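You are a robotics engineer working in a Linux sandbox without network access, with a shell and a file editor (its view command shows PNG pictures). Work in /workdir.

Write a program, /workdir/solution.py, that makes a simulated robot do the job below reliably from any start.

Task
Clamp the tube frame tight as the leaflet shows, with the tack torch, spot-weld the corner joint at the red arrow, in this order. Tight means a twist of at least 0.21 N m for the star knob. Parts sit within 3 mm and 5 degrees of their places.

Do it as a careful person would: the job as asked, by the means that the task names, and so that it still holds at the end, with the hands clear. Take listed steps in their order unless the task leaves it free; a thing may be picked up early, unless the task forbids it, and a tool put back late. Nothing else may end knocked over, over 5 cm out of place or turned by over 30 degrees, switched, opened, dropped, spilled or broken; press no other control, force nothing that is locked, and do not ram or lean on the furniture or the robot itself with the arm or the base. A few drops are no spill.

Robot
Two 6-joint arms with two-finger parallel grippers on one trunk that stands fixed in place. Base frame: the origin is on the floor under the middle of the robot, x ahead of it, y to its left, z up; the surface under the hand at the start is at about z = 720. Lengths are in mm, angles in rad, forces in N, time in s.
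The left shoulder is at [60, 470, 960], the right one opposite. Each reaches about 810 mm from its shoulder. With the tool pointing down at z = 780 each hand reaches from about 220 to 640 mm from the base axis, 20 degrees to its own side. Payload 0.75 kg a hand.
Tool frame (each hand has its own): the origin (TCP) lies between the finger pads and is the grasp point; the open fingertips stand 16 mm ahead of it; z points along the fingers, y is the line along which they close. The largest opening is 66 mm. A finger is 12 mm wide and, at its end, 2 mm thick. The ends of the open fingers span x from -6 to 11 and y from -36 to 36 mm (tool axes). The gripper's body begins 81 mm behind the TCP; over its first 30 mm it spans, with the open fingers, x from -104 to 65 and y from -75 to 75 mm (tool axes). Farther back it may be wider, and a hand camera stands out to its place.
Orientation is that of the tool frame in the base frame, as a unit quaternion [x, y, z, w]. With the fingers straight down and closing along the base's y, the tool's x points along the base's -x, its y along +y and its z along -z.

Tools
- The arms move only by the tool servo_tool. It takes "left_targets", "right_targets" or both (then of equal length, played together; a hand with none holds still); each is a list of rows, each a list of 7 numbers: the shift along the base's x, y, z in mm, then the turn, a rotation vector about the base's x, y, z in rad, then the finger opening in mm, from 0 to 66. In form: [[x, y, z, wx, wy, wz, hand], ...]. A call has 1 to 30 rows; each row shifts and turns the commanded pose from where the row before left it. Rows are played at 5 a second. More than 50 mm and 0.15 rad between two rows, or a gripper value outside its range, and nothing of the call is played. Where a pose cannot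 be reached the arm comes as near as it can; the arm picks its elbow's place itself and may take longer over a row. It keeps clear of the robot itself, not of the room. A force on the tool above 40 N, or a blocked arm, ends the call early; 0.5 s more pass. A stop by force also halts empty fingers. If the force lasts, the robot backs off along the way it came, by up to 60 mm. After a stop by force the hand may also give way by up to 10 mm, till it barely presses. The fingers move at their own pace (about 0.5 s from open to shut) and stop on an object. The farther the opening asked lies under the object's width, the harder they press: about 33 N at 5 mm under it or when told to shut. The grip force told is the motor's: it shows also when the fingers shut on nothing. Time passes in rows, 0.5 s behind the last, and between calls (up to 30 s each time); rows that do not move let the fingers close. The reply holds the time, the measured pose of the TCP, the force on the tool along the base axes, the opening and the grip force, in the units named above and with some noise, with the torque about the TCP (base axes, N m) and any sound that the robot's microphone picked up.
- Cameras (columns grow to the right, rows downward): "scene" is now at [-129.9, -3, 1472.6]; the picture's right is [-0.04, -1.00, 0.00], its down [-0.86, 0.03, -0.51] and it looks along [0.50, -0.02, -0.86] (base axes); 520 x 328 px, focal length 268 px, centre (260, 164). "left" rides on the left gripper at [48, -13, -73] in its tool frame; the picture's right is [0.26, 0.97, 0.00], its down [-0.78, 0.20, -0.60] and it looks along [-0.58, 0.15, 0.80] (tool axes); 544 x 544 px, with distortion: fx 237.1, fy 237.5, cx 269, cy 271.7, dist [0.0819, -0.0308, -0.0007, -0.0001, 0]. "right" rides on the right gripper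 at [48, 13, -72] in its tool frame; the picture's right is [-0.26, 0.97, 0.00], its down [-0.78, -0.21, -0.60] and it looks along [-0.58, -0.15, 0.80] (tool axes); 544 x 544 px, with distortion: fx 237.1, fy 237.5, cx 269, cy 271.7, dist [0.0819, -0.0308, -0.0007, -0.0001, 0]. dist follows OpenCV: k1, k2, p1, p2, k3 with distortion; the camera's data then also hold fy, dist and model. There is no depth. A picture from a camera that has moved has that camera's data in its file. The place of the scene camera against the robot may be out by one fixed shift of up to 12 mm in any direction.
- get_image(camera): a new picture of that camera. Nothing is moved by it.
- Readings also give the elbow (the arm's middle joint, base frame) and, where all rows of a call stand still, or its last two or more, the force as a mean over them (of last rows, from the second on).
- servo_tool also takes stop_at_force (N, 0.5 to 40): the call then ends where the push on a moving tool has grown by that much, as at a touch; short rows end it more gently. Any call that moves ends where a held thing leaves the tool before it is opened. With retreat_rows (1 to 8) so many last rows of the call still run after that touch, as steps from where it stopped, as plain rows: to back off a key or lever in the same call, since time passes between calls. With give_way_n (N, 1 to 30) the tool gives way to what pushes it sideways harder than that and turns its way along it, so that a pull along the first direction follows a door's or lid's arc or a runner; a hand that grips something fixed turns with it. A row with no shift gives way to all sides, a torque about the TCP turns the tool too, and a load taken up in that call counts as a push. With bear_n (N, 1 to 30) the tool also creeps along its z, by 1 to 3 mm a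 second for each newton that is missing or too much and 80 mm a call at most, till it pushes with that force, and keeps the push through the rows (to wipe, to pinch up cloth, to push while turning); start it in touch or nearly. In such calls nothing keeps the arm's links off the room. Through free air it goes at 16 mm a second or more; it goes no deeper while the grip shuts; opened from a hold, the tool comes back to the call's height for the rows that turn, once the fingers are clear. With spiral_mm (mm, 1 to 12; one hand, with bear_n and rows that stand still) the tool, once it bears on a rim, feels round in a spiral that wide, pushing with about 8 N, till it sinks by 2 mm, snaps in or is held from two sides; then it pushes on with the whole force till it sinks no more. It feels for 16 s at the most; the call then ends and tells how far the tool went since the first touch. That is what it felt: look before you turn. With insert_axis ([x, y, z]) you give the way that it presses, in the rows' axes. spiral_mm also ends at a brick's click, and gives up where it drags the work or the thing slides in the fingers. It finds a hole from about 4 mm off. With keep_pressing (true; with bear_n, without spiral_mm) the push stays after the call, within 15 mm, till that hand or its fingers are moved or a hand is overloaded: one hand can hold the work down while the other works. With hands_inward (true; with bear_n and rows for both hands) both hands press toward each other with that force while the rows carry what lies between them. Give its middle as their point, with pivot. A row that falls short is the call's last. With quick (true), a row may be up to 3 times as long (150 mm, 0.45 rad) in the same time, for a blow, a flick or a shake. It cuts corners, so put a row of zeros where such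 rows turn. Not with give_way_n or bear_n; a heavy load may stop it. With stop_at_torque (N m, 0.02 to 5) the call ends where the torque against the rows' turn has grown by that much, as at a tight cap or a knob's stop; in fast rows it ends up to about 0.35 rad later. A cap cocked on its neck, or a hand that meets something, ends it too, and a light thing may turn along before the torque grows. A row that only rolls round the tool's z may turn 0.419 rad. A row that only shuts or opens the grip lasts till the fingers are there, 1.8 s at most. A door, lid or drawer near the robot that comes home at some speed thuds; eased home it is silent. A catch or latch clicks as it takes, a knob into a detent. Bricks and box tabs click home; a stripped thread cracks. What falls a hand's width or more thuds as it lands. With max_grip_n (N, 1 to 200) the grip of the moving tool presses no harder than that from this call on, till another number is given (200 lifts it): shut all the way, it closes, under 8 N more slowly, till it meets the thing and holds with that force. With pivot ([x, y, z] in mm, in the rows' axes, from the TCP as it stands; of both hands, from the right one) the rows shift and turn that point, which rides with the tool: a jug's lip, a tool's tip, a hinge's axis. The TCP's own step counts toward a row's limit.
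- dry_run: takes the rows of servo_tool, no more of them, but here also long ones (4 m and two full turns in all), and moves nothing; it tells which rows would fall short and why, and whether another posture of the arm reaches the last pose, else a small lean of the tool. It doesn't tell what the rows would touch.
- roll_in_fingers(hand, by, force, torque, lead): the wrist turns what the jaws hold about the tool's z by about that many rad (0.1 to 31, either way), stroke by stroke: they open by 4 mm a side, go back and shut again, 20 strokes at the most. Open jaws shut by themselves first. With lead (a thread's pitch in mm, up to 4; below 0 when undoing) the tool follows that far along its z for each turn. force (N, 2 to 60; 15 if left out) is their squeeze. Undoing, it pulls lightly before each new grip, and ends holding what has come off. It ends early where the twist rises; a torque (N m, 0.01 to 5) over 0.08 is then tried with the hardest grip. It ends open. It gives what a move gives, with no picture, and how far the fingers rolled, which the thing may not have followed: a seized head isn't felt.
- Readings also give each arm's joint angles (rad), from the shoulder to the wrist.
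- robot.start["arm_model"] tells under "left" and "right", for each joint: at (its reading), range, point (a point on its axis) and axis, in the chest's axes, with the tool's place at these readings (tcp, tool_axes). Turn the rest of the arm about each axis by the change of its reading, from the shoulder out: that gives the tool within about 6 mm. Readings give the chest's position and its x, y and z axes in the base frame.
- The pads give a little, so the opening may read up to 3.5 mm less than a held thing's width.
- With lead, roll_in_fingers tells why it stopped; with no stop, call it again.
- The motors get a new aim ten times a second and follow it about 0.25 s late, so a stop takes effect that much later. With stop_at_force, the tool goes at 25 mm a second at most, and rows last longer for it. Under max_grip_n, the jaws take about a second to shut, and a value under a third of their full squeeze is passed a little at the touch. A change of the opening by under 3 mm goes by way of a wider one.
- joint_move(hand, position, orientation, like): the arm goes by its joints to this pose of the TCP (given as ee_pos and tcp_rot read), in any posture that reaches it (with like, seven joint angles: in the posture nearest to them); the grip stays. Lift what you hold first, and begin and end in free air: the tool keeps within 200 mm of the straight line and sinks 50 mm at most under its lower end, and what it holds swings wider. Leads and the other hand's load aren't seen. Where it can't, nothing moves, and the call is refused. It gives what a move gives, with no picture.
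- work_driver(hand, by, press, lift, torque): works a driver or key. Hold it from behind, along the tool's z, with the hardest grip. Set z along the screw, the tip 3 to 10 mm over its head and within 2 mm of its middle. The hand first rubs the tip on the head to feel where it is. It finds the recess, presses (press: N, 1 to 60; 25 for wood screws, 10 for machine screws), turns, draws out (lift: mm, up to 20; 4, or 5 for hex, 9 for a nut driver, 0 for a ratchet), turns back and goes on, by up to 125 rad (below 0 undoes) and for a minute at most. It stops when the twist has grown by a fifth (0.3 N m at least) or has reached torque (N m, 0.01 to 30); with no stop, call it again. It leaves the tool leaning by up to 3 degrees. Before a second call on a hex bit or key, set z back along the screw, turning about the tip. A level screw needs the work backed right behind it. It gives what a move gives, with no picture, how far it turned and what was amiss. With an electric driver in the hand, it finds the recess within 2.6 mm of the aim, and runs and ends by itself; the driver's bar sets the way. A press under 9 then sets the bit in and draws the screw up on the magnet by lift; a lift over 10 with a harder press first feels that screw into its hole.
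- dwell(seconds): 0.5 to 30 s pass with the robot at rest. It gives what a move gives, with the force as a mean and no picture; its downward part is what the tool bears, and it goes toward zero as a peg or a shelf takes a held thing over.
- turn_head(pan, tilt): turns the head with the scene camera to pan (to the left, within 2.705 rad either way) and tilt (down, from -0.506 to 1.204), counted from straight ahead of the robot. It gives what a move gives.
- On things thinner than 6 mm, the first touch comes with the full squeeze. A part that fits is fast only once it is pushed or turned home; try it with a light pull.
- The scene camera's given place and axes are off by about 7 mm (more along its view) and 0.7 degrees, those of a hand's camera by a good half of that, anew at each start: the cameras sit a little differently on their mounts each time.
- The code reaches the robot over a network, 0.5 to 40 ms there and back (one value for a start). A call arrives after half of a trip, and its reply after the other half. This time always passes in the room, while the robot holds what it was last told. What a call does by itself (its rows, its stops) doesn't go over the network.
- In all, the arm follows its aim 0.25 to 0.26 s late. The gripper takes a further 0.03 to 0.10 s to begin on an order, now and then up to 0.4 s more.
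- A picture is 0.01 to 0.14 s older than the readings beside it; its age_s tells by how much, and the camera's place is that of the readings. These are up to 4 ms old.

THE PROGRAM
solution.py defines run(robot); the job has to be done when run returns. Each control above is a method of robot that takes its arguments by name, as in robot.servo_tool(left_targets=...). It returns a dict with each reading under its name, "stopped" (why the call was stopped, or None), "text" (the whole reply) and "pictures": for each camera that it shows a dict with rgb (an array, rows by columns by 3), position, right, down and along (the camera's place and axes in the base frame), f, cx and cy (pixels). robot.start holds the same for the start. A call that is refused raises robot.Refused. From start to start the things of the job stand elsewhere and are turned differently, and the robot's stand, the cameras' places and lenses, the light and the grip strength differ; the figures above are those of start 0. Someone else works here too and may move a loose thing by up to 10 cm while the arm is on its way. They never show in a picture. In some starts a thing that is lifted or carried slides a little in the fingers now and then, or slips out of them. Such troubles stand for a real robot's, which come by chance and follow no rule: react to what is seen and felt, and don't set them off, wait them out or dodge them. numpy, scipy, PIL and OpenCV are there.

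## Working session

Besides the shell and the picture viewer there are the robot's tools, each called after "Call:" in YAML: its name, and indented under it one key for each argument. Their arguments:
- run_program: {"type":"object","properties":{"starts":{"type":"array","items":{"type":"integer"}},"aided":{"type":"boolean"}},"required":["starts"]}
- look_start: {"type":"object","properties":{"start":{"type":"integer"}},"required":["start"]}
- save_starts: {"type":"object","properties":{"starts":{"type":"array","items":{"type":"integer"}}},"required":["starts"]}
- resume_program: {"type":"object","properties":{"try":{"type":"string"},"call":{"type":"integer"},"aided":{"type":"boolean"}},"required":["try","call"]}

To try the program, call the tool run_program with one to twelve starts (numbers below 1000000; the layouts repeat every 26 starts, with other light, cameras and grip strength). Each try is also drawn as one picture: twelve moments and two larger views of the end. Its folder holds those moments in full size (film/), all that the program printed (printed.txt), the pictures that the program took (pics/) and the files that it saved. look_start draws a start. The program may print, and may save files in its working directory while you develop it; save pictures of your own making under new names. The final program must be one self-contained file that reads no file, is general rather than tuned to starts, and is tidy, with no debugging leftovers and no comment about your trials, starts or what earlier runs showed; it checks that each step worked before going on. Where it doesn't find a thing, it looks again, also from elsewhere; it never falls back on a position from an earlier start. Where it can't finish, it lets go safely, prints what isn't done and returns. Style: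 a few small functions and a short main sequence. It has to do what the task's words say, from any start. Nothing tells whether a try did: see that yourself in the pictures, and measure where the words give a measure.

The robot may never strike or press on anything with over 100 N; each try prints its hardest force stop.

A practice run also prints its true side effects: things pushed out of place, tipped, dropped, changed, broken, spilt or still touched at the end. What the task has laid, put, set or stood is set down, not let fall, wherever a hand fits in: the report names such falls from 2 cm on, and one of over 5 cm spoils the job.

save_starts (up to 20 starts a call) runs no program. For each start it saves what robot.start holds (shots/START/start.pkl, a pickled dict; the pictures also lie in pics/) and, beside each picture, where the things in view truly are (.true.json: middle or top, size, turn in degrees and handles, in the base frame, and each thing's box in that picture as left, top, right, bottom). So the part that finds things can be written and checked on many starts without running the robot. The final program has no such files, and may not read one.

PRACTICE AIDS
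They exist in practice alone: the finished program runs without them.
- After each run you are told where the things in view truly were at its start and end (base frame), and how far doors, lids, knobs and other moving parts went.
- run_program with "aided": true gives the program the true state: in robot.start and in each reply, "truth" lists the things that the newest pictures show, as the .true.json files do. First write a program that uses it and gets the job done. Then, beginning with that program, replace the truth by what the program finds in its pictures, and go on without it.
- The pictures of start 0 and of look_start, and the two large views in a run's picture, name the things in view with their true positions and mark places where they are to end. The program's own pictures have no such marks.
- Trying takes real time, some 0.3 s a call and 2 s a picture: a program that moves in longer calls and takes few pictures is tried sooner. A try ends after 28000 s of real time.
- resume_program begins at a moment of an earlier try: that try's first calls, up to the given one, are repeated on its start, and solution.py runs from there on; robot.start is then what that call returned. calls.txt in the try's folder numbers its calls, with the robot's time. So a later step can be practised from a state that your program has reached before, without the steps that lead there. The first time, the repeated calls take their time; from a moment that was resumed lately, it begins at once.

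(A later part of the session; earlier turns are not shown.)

View /workdir/tmp/a.png

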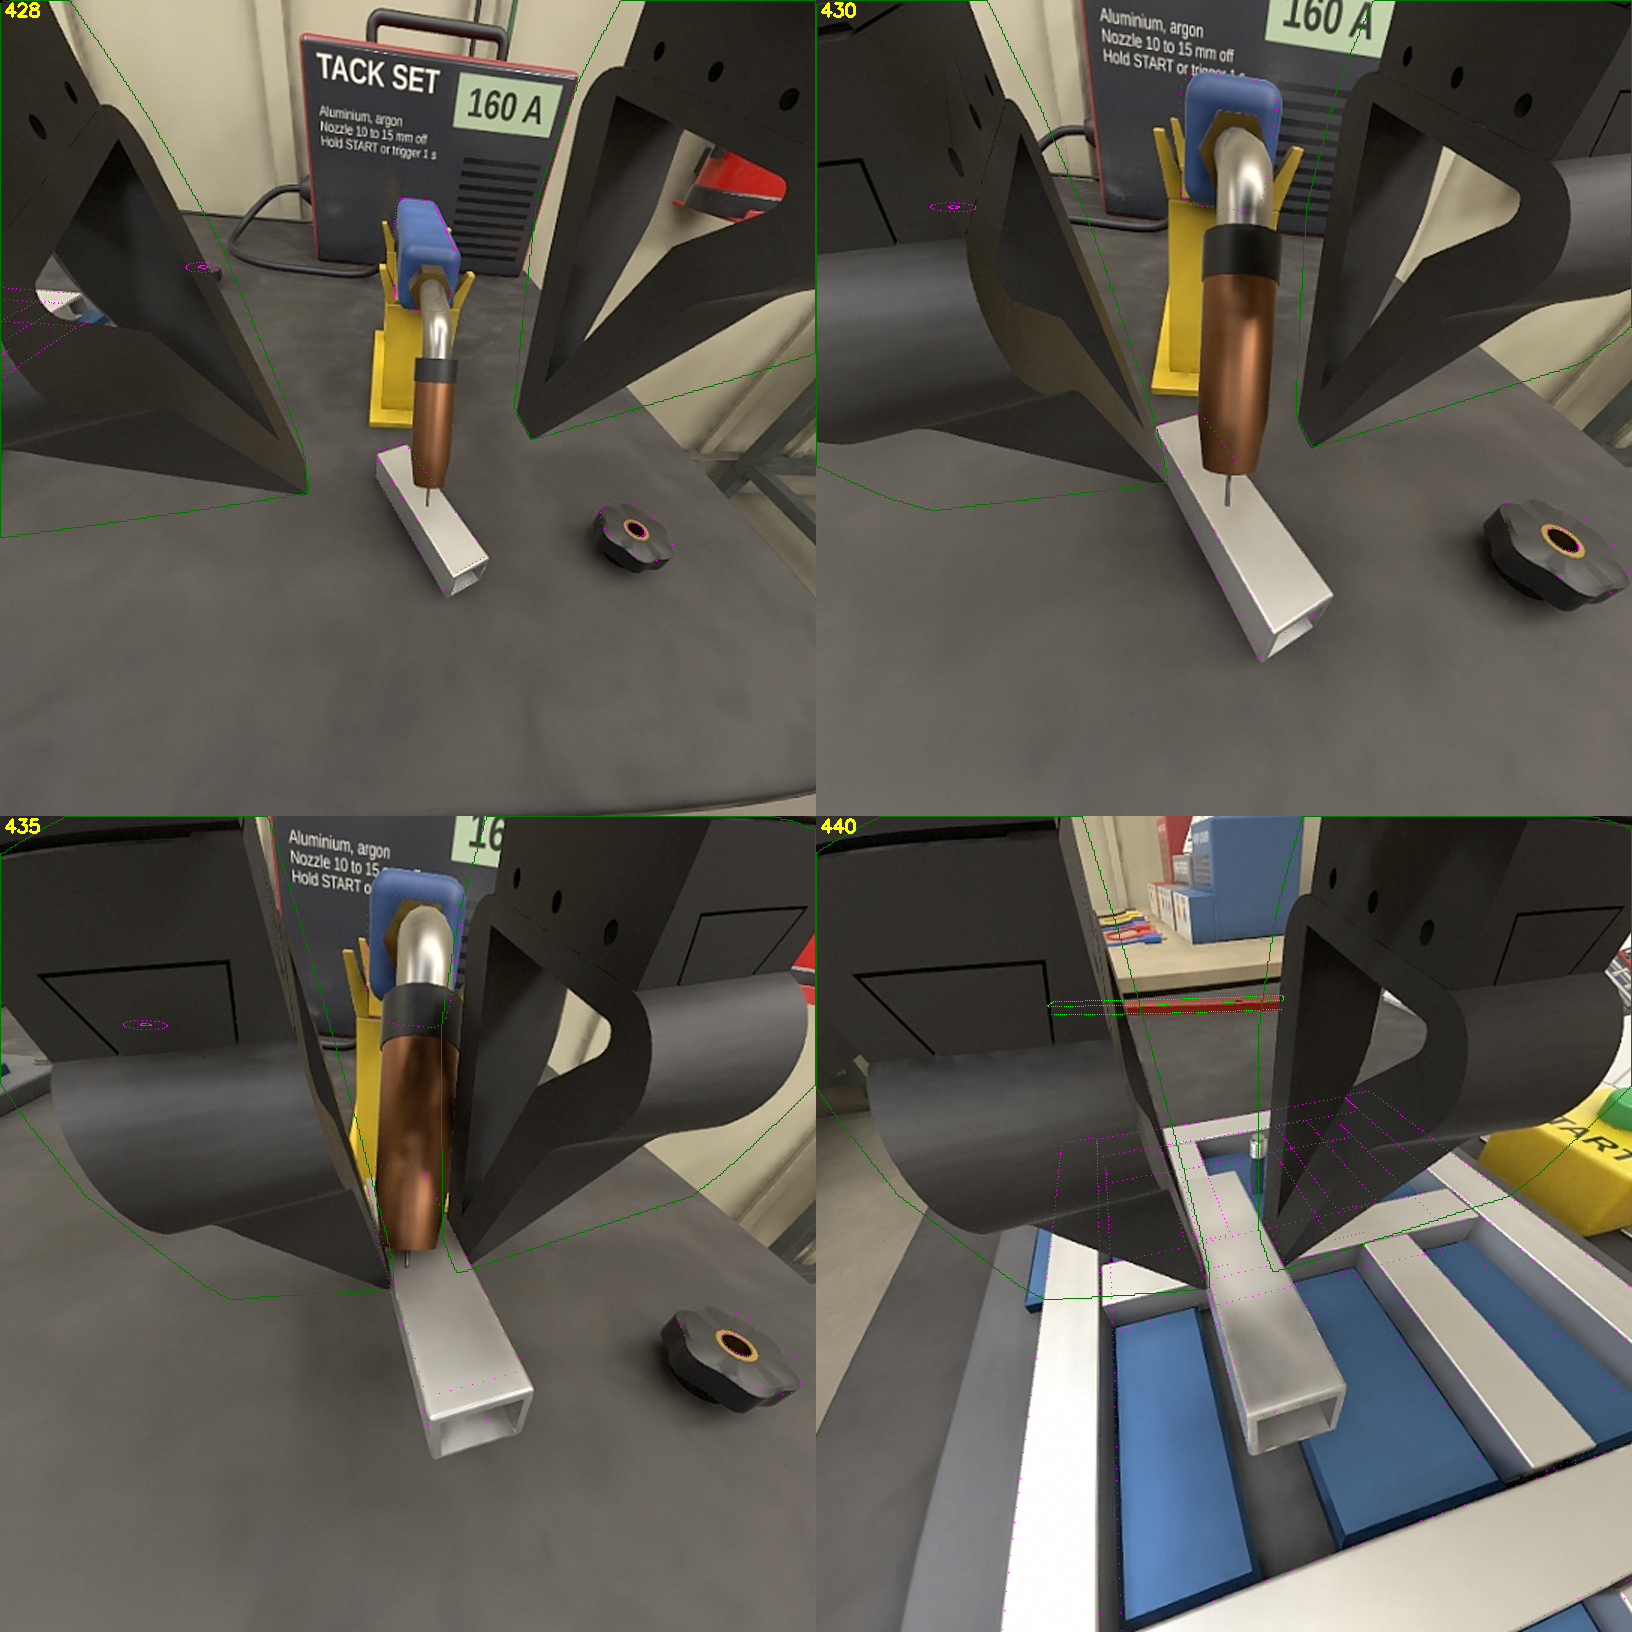

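```bash
cd /workdir; wc -l src/*; cat src/a_geometry.py src/d_arm.py src/e_plan.py
```

```text
  114 src/a_geometry.py
  212 src/b_vision.py
  301 src/c_parts.py
  267 src/d_arm.py
  166 src/e_plan.py
  380 src/f_cell.py
   91 src/g_fit.py
  106 src/h_knob.py
  117 src/i_torch.py
   56 src/z_main.py
 1810 total
"""Builds the tube frame in its jig, clamps it and tacks the marked corner.

Lengths are in mm. The world frame is the jig's: its origin is the middle of the
plate's top, x points away from the robot, y to the left and z up. Each arm is
calibrated against the jig's blue blocks through its own hand camera.
"""
import itertools

import cv2
import numpy as np
from scipy.optimize import least_squares
from scipy.spatial.transform import Rotation

BENCH_HEIGHT, TABLE = 720.0, -12.0
DEG = np.pi / 180
DOWN = np.diag([-1.0, 1.0, -1.0, 1.0])


def log(*a):  #DBG
    print(CELL.robot.stamp() if CELL else "", *a, file=LOG, flush=True)  #DBG
CELL, LOG = None, None  #DBG
np.set_printoptions(precision=2, suppress=True, linewidth=200)  #DBG
class Failed(Exception):
    """A step that could not be done."""


class Again(Failed):
    """Something is not as expected: look, and try the step again."""


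# ---------------------------------------------------------------- poses

def shift(x=0.0, y=0.0, z=0.0):
    pose = np.eye(4)
    pose[:3, 3] = x, y, z
    return pose


def twist(v):
    """Pose of a shift v[:3] and a rotation vector v[3:]; also of a stack of them."""
    v = np.array(v, float)
    pose = np.zeros(v.shape[:-1] + (4, 4))
    pose[..., :3, :3] = Rotation.from_rotvec(v[..., 3:]).as_matrix()
    pose[..., :3, 3] = v[..., :3]
    pose[..., 3, 3] = 1
    return pose


def untwist(pose):
    return np.r_[pose[:3, 3], Rotation.from_matrix(pose[:3, :3]).as_rotvec()]


def turn(axis, angle):
    pose, i, j = np.eye(4), (axis + 1) % 3, (axis + 2) % 3
    pose[i, i] = pose[j, j] = np.cos(angle)
    pose[j, i], pose[i, j] = np.sin(angle), -np.sin(angle)
    return pose


def rx(angle):
    return turn(0, angle)


def ry(angle):
    return turn(1, angle)


def rz(angle):
    return turn(2, angle)


def flat(x, y, z, yaw=0.0):
    return shift(x, y, z) @ rz(yaw)


def frame(origin, *axes):
    pose = shift(*origin)
    pose[:3, :3] = Rotation.from_matrix(np.array(axes).T).as_matrix()
    return pose


def apply(pose, points):
    """Points carried by a pose; a stack of poses gives a stack of point sets."""
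    moved = np.asarray(points, float) @ np.swapaxes(pose[..., :3, :3], -1, -2)
    return moved + (pose[:3, 3] if pose.ndim == 2 else pose[:, None, :3, 3])


def yaw_of(pose):
    return np.arctan2(pose[1, 0], pose[0, 0])


def wrap(angle, period=2 * np.pi):
    return (angle + period / 2) % period - period / 2


def circle(count):
    angles = np.arange(count) * 2 * np.pi / count
    return np.stack([np.cos(angles), np.sin(angles)], 1)


def grid(*axes):
    return np.stack(np.meshgrid(*axes, indexing="ij"), -1).reshape(-1, len(axes)).astype(float)


def span(x0, x1, y0, y1, z0, z1):
    """The box between these bounds: its pose and half size."""
    return shift((x0 + x1) / 2, (y0 + y1) / 2, (z0 + z1) / 2), np.array([x1 - x0, y1 - y0, z1 - z0]) / 2


def carried(pose, boxes):
    return [(pose @ inner, half) for inner, half in boxes]


inv, norm = np.linalg.inv, np.linalg.norm


# ---------------------------------------------------------------- arms

UPPER_ARM, BEND, FOREARM, HAND = 305.85, 0.196, 300.0, 199.8
REACH, SHOULDER_END, SWIVEL, OPEN = 598.0, 1.215, 2.8, 66.0
STIFFNESS = np.array([1, 6, 5, 0.6, 1, 0.3])
CALIBRATION_PRIOR = np.array([15] * 3 + [0.02] * 3 + [0.04] * 6 + [4] * 3 + [0.007] * 3)
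FINGERTIP = shift(2, 0, 16)
FINGER = np.array([(16, -4, 8, 0, 2), (-35, -27, 30, 3, 23), (-55, -27, 30, 5, 25), (-70, -22, 22, 7, 27)])
HAND_BODY = np.concatenate([box_points(half, spacing) + centre for centre, half, spacing in (
    ((0, 0, -86), (23, 76, 14), 12), ((53, 0, -81), (11, 22, 11), 8),
    ((-86, 0, -116), (27, 23, 22), 12), ((0, 0, -165), (38, 38, 60), 25))])
HAND_BOXES = [span(-30, 30, -45, 45, -70, 16), span(-113, 64, -76, 76, -140, -70), span(-40, 40, -40, 40, -230, -140)]
FINGER_POINTS = np.array([(x, y, z) for z, x0, x1, y0, y1 in np.array(
    [np.interp(np.arange(-16, 71, 5), -FINGER[:, 0], column) for column in FINGER.T]).T
    for x in np.linspace(x0, x1, int((x1 - x0) / 7) + 2) for y in (y0, y1)])


def finger(side, width):
    """Points on one finger, in the tool's frame."""
    return (FINGER_POINTS + [0, width / 2, 0]) * [1, side, 1]


def hand_points(width):
    return np.concatenate([finger(-1, width), finger(1, width), HAND_BODY])


def wrist_of(pose):
    return pose[:3, 3] - HAND * pose[:3, 2]


def lead(q, way):
    """How far a joint's aim must lie beyond q, against its sag and against its friction on that way."""
    lever = np.sin(q[1] + BEND)
    friction, sag = np.array([1.8, 12.7 + 11 * lever, 7, 1.5, 4, 2.8]), np.array([0, 13.5 + 19 * lever, 9, 0, 0, 0])
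    return (way * friction - sag) / 1000


def line(start, goal, pace):
    """Poses from after one pose straight up to another, `pace` mm apart at most."""
    way, spin = goal[:3, 3] - start[:3, 3], untwist(inv(start) @ goal)[3:]
    count = int(max(norm(way), 200 * norm(spin)) / pace) + 1
    return [shift(*u * way) @ start @ twist([0, 0, 0, *u * spin]) for u in np.arange(1, count + 1) / count]


class Arm:
    """One arm. Its joints stick within a band about their aim, which every move makes up for;
    its true pose differs from the read one by a model that is fitted to views of the jig."""

    def __init__(self, robot, side):
        self.robot, self.side, self.sign = robot, side, -1 if side == "left" else 1
        self.shoulder = np.add(robot.start["arm_model"][side]["point"][1], robot.start["chest position"])
        self.base = self.fitted_base = self.rough_base = np.eye(4)
        self.offsets, self.views, self.push = np.zeros(6), [], 0
        self.mount = self.read_mount = self.nominal_mount()
        self.grip, self.parked = OPEN, False
        self.load = self.hold = self.first_hold = self.way_back = None
        self.note(robot.start)
        self.anchor()

    def nominal_mount(self):
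        right, along = np.array([-0.2564 * self.sign, 0.9666, 0]), np.array([-0.5769, -0.153 * self.sign, 0.8024])
        return frame((48.3, 13 * self.sign, -71.8), right, np.cross(along, right), along)

    def forward(self, q):
        """The tool's pose in the robot's frame as these joint readings tell it."""
        s = self.sign
        return (shift(*self.shoulder) @ rz(s * q[0]) @ ry(q[1] + BEND) @ shift(z=UPPER_ARM) @ ry(q[2] - BEND)
                @ shift(z=FOREARM) @ rz(s * q[3]) @ ry(q[4]) @ rz(s * q[5]) @ shift(z=HAND))

    def backward(self, pose):
        w = wrist_of(pose) - self.shoulder
        fold = np.arccos(np.clip((w @ w - UPPER_ARM ** 2 - FOREARM ** 2) / (2 * UPPER_ARM * FOREARM), -1, 0.98))
        lean = np.arctan2(norm(w[:2]), w[2]) - np.arctan2(FOREARM * np.sin(fold), UPPER_ARM + FOREARM * np.cos(fold))
        heading = np.arctan2(w[1], w[0])
        m = ry(-lean - fold) @ rz(-heading) @ pose
        return np.array([self.sign * heading, lean - BEND, fold + BEND, self.sign * np.arctan2(m[1, 2], m[0, 2]),
                         np.arccos(np.clip(m[2, 2], -1, 1)), self.sign * np.arctan2(m[2, 1], -m[2, 0])])

    def pose_at(self, q):
        return self.base @ self.forward(q + self.offsets)

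    def stretch(self, pose):
        """The joints that a pose would need, and how many mm of reach they leave to the wrist."""
        q = self.backward(inv(self.base) @ pose) - self.offsets
        distance = max(norm(wrist_of(pose) - self.root), norm(wrist_of(self.forward(q)) - self.shoulder))
        return q, min(REACH - distance, UPPER_ARM * np.sin(q[2] - BEND) * (SHOULDER_END - q[1]))

    def joints_for(self, pose):
        """The joints for a pose. Where the arm is too short for it, the hand leans towards the shoulder."""
        for _ in range(10):
            q, spare = self.stretch(pose)
            if spare > -1:
                break
            axis = np.cross([0, 0, 1], self.root - pose[:3, 3]) @ pose[:3, :3]
            pose = pose @ twist([0, 0, 0, *axis / norm(axis) * min(-spare / HAND, 0.05)])
        return q

    @property
    def pose(self):
        return self.pose_at(self.q)

    @property
    def root(self):
        return apply(self.base, self.shoulder)

    def spare_reach(self, pose, swivel=1.5):
        """By how many mm the arm could reach farther than this pose; below 0 if it cannot take it."""
        if not 200 < norm(wrist_of(pose) - self.root) < REACH:
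            return -1.0
        q, spare = self.stretch(pose)
        return spare if abs(q[3]) < swivel and 0.25 < q[4] < 2.1 and abs(q[5]) < 2.92 else -1.0

    def rest_pose(self):
        return self.base @ shift(*self.shoulder + [300, -60 * self.sign, -20]) @ DOWN

    def view_of(self, spot, ahead, aside, height, yaw, lean):
        """A pose near a spot, counted along the way from the shoulder to it, and drawn back into reach."""
        heading = flat(*spot, 0, np.arctan2(*(spot - self.root[:2])[::-1]))
        poses = [heading @ shift(ahead - back, aside, height) @ ry(-lean * DEG) @ rz(yaw * DEG) @ DOWN
                 for back in range(0, 400, 10)]
        return next((pose for pose in poses if self.spare_reach(pose) > 12), self.rest_pose())

    def way_over(self, start, goal, height):
        """Rows of joint values: straight up to that height, over by the joints, and straight down."""
        up, down = (shift(z=max(height - pose[2, 3], 0)) @ pose for pose in (start, goal))
        a, b = self.joints_for(up), self.joints_for(down)
        count = int(max(norm(up[:3, 3] - down[:3, 3]) / 36, abs(b - a).max() / 0.13)) + 2
        shares = np.linspace(0, 1, count + 1)[1:]
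        over = [a + (b - a) * (u + u * u * (3 - 2 * u)) / 2 for u in shares]
        rise, sink = ([self.joints_for(pose) for pose in line(*ends, 18)] for ends in ((start, up), (down, goal)))
        return rise + over + sink

    def note(self, reply):
        self.reply, self.width = reply, reply[self.side + "_grip_width"]
        read = shift(*reply[self.side + "_ee_pos"])
        read[:3, :3] = Rotation.from_quat(reply[self.side + "_tcp_rot"]).as_matrix()
        self.q = self.backward(read)
        self.twist = float(np.dot(reply[self.side + "_ft_torque"], read[:3, 2]))
        self.place_load()

    def place_load(self):
        if self.load:
            self.load.pose = self.pose @ self.hold

    def anchor(self, aim=None):
        """Starts afresh from where the arm is; the robot's own aim is known only if it is given."""
        self.aim, self.aim_known = self.forward(self.q) if aim is None else aim, aim is not None
        self.target, self.farthest, self.way, self.bias = self.q, self.q, np.zeros(6), np.zeros(6)

    def yielding(self, q):
        """The change of the joints' aims that pushes straight down, for each mm that the tool would give."""
        drop = np.array([(self.forward(q) - self.forward(q + step))[2, 3] for step in np.eye(6) / 1000]) * 1000
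        return drop / STIFFNESS / (drop @ (drop / STIFFNESS))

    def rows_to(self, q):
        joints = q + self.bias + lead(q, self.way) + self.push * self.yielding(q)
        joints[1:3] = min(joints[1], SHOULDER_END), max(joints[2], BEND + 0.15)
        aim = self.forward(joints)
        step = np.r_[aim[:3, 3] - self.aim[:3, 3], untwist(aim @ inv(self.aim))[3:]]
        count = int(max(norm(step[:3]) / 48, norm(step[3:]) / 0.145)) + 1
        self.aim, self.target = aim, q
        return [[*step / count, self.grip]] * count

    def send(self, rows):
        """Plays rows. Gives True unless they were cut short."""
        for first in range(0, len(rows), 30):
            targets = [[float(v) for v in row] for row in rows[first:first + 30]]
            self.note(self.robot.servo_tool(**{self.side + "_targets": targets}))
            cut = self.reply["stopped"] or "out of reach" in self.reply["text"]
            if cut:
                log("cut short", self.side, self.reply["stopped"], self.reply["text"].split("\n")[0])  #DBG
                self.anchor()
            if self.load and self.width < 2 * self.load.half[1] - 9:
                part, self.load = self.load, None
                part.lost = True
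                raise Again(f"the {part.kind} slipped out")
            if cut:
                return False
        return True

    def rows_along(self, joints):
        rows = []
        for q in joints:
            turned = np.where(abs(q - self.farthest) > 0.0012, np.sign(q - self.farthest), self.way)
            self.farthest = np.where(turned * (q - self.farthest) > 0, q, self.farthest)
            shoulder_turned, self.way = turned[1] != self.way[1], turned
            if shoulder_turned:
                rows += self.rows_to(self.target)
            rows += self.rows_to(q)
        return rows

    def play(self, joints, free=True):
        """Goes through rows of joint values. In free air, what is left of the error is learnt."""
        self.parked = False
        done = self.send(self.rows_along(joints) + [[0] * 6 + [self.grip]] * free)
        if done and free:
            self.bias = np.clip(self.bias + 0.55 * (self.target - self.q), -0.06, 0.06)
        return done

    def straight(self, goals, pace):
        """Rows of joint values along straight lines through world poses, at `pace` mm a row."""
        poses = [self.pose_at(self.target)]
        for goal in goals:
            poses += line(poses[-1], goal, pace)
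        return [self.joints_for(pose) for pose in poses[1:]]

    def go(self, *goals, pace=12.0, free=True):
        return self.play(self.straight(goals, pace), free)

    def settle(self, goal, tolerance, tries=4):
        """Goes to a pose, again and again till the tool is within the tolerances along its own axes.
        Gives False if something holds it far off."""
        for attempt in range(tries):
            self.go(goal)
            error = abs(apply(inv(goal), self.pose[:3, 3]))
            if (error < tolerance).all() or attempt and error.max() > 6:
                break
        return error.max() < 6

    def relax(self):
        """Stops pushing, and stays where it is."""
        self.way, self.farthest = np.zeros(6), self.q
        self.send(self.rows_to(self.q))

    def set_grip(self, width, rows=4):
        self.grip = float(np.clip(width, 0, OPEN))
        return self.send([[0] * 6 + [self.grip]] * rows)

    def wait(self, seconds):
        self.note(self.robot.dwell(seconds=seconds))

    def jump(self, pose):
        """Moves by the robot's own planner, after which its aim is known."""
        q = self.joints_for(pose)
        aim = self.forward(q + lead(q, 0))
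        self.note(self.robot.joint_move(hand=self.side, position=aim[:3, 3].tolist(),
                                        orientation=Rotation.from_matrix(aim[:3, :3]).as_quat().tolist(),
                                        like=np.insert(q, 2, 0).tolist()))
        self.anchor(aim)

    def picture(self):
        pic = Picture(self.robot.get_image(camera=self.side)["pictures"][self.side])
        self.q = self.backward(pic.read @ inv(self.read_mount))
        pic.pose = self.pose @ self.mount
        for side in (-1, 1):
            points = apply(inv(self.mount), finger(side, self.width + 0.7))
            for near in (points[:len(points) // 2], points[len(points) // 3:]):
                hull = cv2.convexHull(pic.pixels(near[near[:, 2] > 5]).round().astype(np.int32))
                cv2.fillConvexPoly(pic.hidden, hull, 1.0)
        pic.hidden = cv2.dilate(pic.hidden, np.ones((3, 3)))
        return pic

    def calibrate(self, pic, spread):
        """Adds a view of the jig, and fits base, joint offsets and camera mount to all views."""
        def errors(y):
            x = y * CALIBRATION_PRIOR
            self.base, self.offsets = twist(x[:6]) @ self.rough_base, x[6:12]
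            self.mount = self.read_mount @ twist(x[12:])
            return np.concatenate([weight @ untwist(inv(pose) @ self.pose_at(q) @ self.mount)
                                   for q, pose, weight in self.views] + [y])

        noise = spread + np.diag([0.5] * 3 + [0.0018] * 3) ** 2
        self.views.append((self.q, pic.pose, np.linalg.cholesky(inv(noise)).T))
        errors(least_squares(errors, np.zeros(18), loss="soft_l1", f_scale=2.0).x)
        self.fitted_base = self.base


# ---------------------------------------------------------------- planning

STUD_TOP = 40.0
STUDS = [span(-4, 4, y - 4, y + 4, 0, STUD_TOP) for y in (-100, 100)]
PLATE = span(-135, 135, -190, 190, TABLE, 0)
JIG = [PLATE] + [span(*block, 0, BLOCK_TOP) for block in BLOCKS]
GROUND = [span(-195, 530, -615, 615, -60, TABLE - 5), PLATE, span(-113.5, 113.5, -173.5, 173.5, TABLE, 3)]
SURROUNDINGS = [span(272, 500, 50, 490, TABLE, 400), span(335, 600, -620, -290, TABLE, 400),
                span(520, 700, -900, 900, TABLE, 900)]
BUTTON_BOX = [span(-42, 22, -38, 34, -45, -3), span(-18, 12, -14, 14, -3, 7)]
TRUNK = [span(-300, 195, -620, 620, 0, 835), span(-60, 165, 365, 575, 0, 1000), span(-60, 165, -575, -365, 0, 1000)]
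STAND = [span(-73, 71, -32, 32, -103, -96), *(span(x - 6, x + 6, -28, 28, -103, -3) for x in (-50, 50))]
GRIP_DEPTH = {"clamp bar": 8.0, "star knob": 15.0}
RESTS = ([(-58, y, np.pi / 2) for y in (0, -50, 50, -100, 100)] + [(x, 0, 0) for x in (-28, 0, 28)]
         + [(-165, y, np.pi / 2) for y in (0, -80, 80)])
FINGER_GAP, HOVER, STROKE, REGRASP_COST = 4.0, 28.0, np.pi / 3, 7.0


def clearance(points, boxes):
    """The least distance between the points and the boxes."""
    low, high = points.min(0), points.max(0)
    near = [box for box in boxes
            if (abs(box[0][:3, 3] - (low + high) / 2) < (high - low) / 2 + abs(box[0][:3, :3]) @ box[1] + 30).all()]
    return min([30.0] + [distance_to(box, points).min() for box in near])


def grasps(part):
    """Ways to hold a part by its top: (cost, the tool's pose in the part's frame). The hand leans along it."""
    length, _, top = part.half
    offsets = {160: (0, 25, 50, 70, 90, 110), 79.5: (0, 20, 40, 55), 39.5: (0, 12, 24), 16: (0,)}[length]
    for offset in sorted({*offsets, *(-o for o in offsets)}):
        for lean in (-36, -28, -20, -10, 0, 12, 24, 33, 40, 47, 55, 63):
            depth = GRIP_DEPTH.get(part.kind, 11.0) - 6 * abs(np.sin(lean * DEG))
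            grasp = shift(offset, 0, top - depth) @ ry(-lean * DEG) @ DOWN @ inv(FINGERTIP)
            mark = apply(inv(grasp), [-106 if part.kind == "clamp bar" else -length, 0, top])
            unseen = mark[0] - 48 > 0.2 * (mark[2] + 72) and part.kind != "long tube"
            grazing = part.kind == "star knob" and lean > 24
            yield (offset / 45) ** 2 * (1 + length / 160) + ((lean + 5) / 24) ** 2 + unseen + 8 * grazing, grasp


def equal_poses(part, pose):
    """The poses that the part's symmetry makes the same."""
    count = 24 if part.kind == "star knob" else 2
    return [(0.0, pose @ rz(2 * np.pi * k / count)) for k in range(count)]


def skewed_poses(part, pose):
    """Also poses a little off, into which the shutting fingers turn the part."""
    poses = equal_poses(part, pose)
    if part.kind == "star knob":
        return poses
    yaws = (0, -15, 15, -30, 30) if part.half[0] < 100 else (0,)
    return [(cost + (roll / 6) ** 2 + (yaw / 9) ** 2, p @ rz(yaw * DEG) @ rx(roll * DEG))
            for cost, p in poses for roll in (0, -9, 9, -18, 18) for yaw in yaws]


def opening_for(part, grasp):
    """The opening with which the fingers pass a part, from the tool's pose in the part's frame."""
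    if part.kind == "star knob":
        return 2 * (part.half[1] + FINGER_GAP)
    along, _, up = abs(grasp[:3, 1])
    return 2 * (part.half[1] + FINGER_GAP) + 45 * along + 22 * up


class Stop:
    """How a hand takes or leaves a part: the tool's pose there and the shift by which it comes and goes."""

    def __init__(self, cost, tool, away, opening):
        self.cost, self.tool, self.away, self.opening = cost, tool, away, opening


def best_stop(arm, part, grasp, poses, at, boxes, sweep=(0,)):
    """The best stop for this grasp at one of the poses of a part that lies `at`; None if there is none.
    `sweep` gives the turns about the vertical that the hand must be able to make there."""
    best = Stop(np.inf, None, None, None)
    for cost, pose in sorted(poses, key=lambda item: item[0]):
        tool = pose @ grasp
        if cost > best.cost or norm(wrist_of(tool) - arm.root) > REACH:
            continue
        tools = [pose @ rz(angle) @ grasp for angle in sweep]
        spare = min(arm.spare_reach(shift(z=z) @ t) for t in tools for z in (0, HOVER))
        cost += 6 * np.exp(-spare / 6) + 0.15 * abs(arm.joints_for(tool)[5])
        if spare < 0 or cost > best.cost or np.ptp([arm.joints_for(t)[5] for t in tools]) > 3.5:
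            continue
        opening = opening_for(part, inv(at) @ tool)
        hand = hand_points(opening)
        room = min(clearance(apply(t, hand), boxes) for t in tools)
        load = apply(at, part.points[part.points[:, 2] > 9]) if part.kind == "star knob" else np.zeros((0, 3))
        for extra, away in enumerate((np.array([0, 0, HOVER]), -2 * HOVER * tool[:3, 2] * [1, 1, 0.35])):
            swept = np.concatenate([np.r_[apply(tool, hand), load] + u * away for u in (0.4, 0.7, 1.0, 1.6)])
            free = min(room, clearance(swept, boxes)) if room > 0 else -1
            total = cost + extra + 12 * np.exp(-free / 2.5)
            if free > 0 and total < best.cost and arm.spare_reach(shift(*away) @ tool) >= 0:
                best = Stop(total, tool, away, opening)
            if free >= min(room, 8):
                break
    return best if best.cost < np.inf else None


def rests_for(part, supports, others):
    """The poses in which the part would lie steady and free, to be taken anew."""
    for place in RESTS:
        rested = lay(part.kind, *place, supports)
        bottom, spread = rested.pose[2, 3] - part.half[2], grid(*[np.linspace(-1, 1, 21)] * 2, [0])
        borne = spread[heights_under(apply(rested.pose, spread * part.half), supports) > bottom - 1, :2]
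        around = apply(rested.pose, spread * (part.half + 6))
        if (min(*borne.max(0), *-borne.min(0)) > 0.35 and heights_under(around, supports).max() < bottom + 1
                and clearance(around, others) > 4 and norm(rested.pose[:2, 3] - part.pose[:2, 3]) > 20):
            yield rested.pose


def shoves(arms, part, supports, boxes):
    """The free places to which shut fingers can push a part: the part there, an arm, and its four poses on the way."""
    hand, level = hand_points(0), part.half[2] - GRIP_DEPTH.get(part.kind, 11.0)
    for share, face in itertools.product((1, 2), (0, 2, 1, 3)):
        heading, behind_it = part.pose @ rz(face * np.pi / 2), part.half[face % 2] + 15
        way = heading[:3, 0] * share * (10 + behind_it / 2)
        moved = lay(part.kind, *(part.pose[:3, 3] + way)[:2], yaw_of(part.pose), supports)
        passed = np.concatenate([apply(part.pose, part.points * 0.7) + u * way for u in (0.5, 1)])
        if moved.pose[2, 3] > part.pose[2, 3] + 1 or clearance(passed, boxes) < 0:
            continue
        for lean, yaw, arm in itertools.product((0, 20, -20, 40), range(4), arms):
            start = heading @ shift(-behind_it, 0, level) @ rz(yaw * np.pi / 2) @ ry(-lean * DEG) @ DOWN @ inv(FINGERTIP)
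            end = shift(*way + 9 * heading[:3, 0]) @ start
            tools = [shift(z=HOVER) @ start, start, end, shift(z=HOVER) @ shift(*-3 * heading[:3, 0]) @ end]
            swept = np.concatenate([apply(tool, hand) for tool in (*tools, *line(start, end, 20))])
            if min(map(arm.spare_reach, tools)) > 0 and clearance(swept, boxes) > 1:
                yield moved, (arm, tools)
                break


class Leg:
    """One carry: an arm takes the part with a grasp and leaves it at a pose."""

    def __init__(self, arm, grasp, take, leave, cost):
        self.arm, self.grasp, self.take, self.leave, self.cost = arm, grasp, take, leave, cost


def plan_leg(arms, part, goal, rests, boxes):
    """The first carry on the cheapest way to the goal: straight there, or to one of the rests,
    where the part can be taken anew. Gives it and whether it ends at the goal; None if there is no way."""
    sweep = (0, -STROKE / 2, STROKE / 2) if part.kind == "star knob" else (0,)
    ways = []
    for arm, (cost, grasp) in itertools.product(arms, grasps(part)):
        take = best_stop(arm, part, grasp, skewed_poses(part, part.pose), part.pose, boxes)
        leave = best_stop(arm, part, grasp, equal_poses(part, goal), goal, boxes, sweep)
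        ways.append((arm, grasp, cost, take, leave))
    plans = [(Leg(arm, grasp, take, leave, 2 * cost + take.cost + leave.cost), True)
             for arm, grasp, cost, take, leave in ways if take and leave]
    for rest in rests:
        if any(leg.cost < REGRASP_COST + 4 for leg, _ in plans):
            break
        first, second = [], []
        for arm, grasp, cost, take, leave in ways:
            stop = best_stop(arm, part, grasp, equal_poses(part, rest), rest, boxes) if take or leave else None
            if stop and take:
                first.append(Leg(arm, grasp, take, stop, cost + take.cost + stop.cost))
            if stop and leave:
                second.append(2 * cost + stop.cost + leave.cost)
        if first and second:
            leg = min(first, key=lambda leg: leg.cost)
            leg.cost += min(second) + REGRASP_COST
            plans.append((leg, False))
    return min(plans, key=lambda plan: plan[0].cost, default=None)
```

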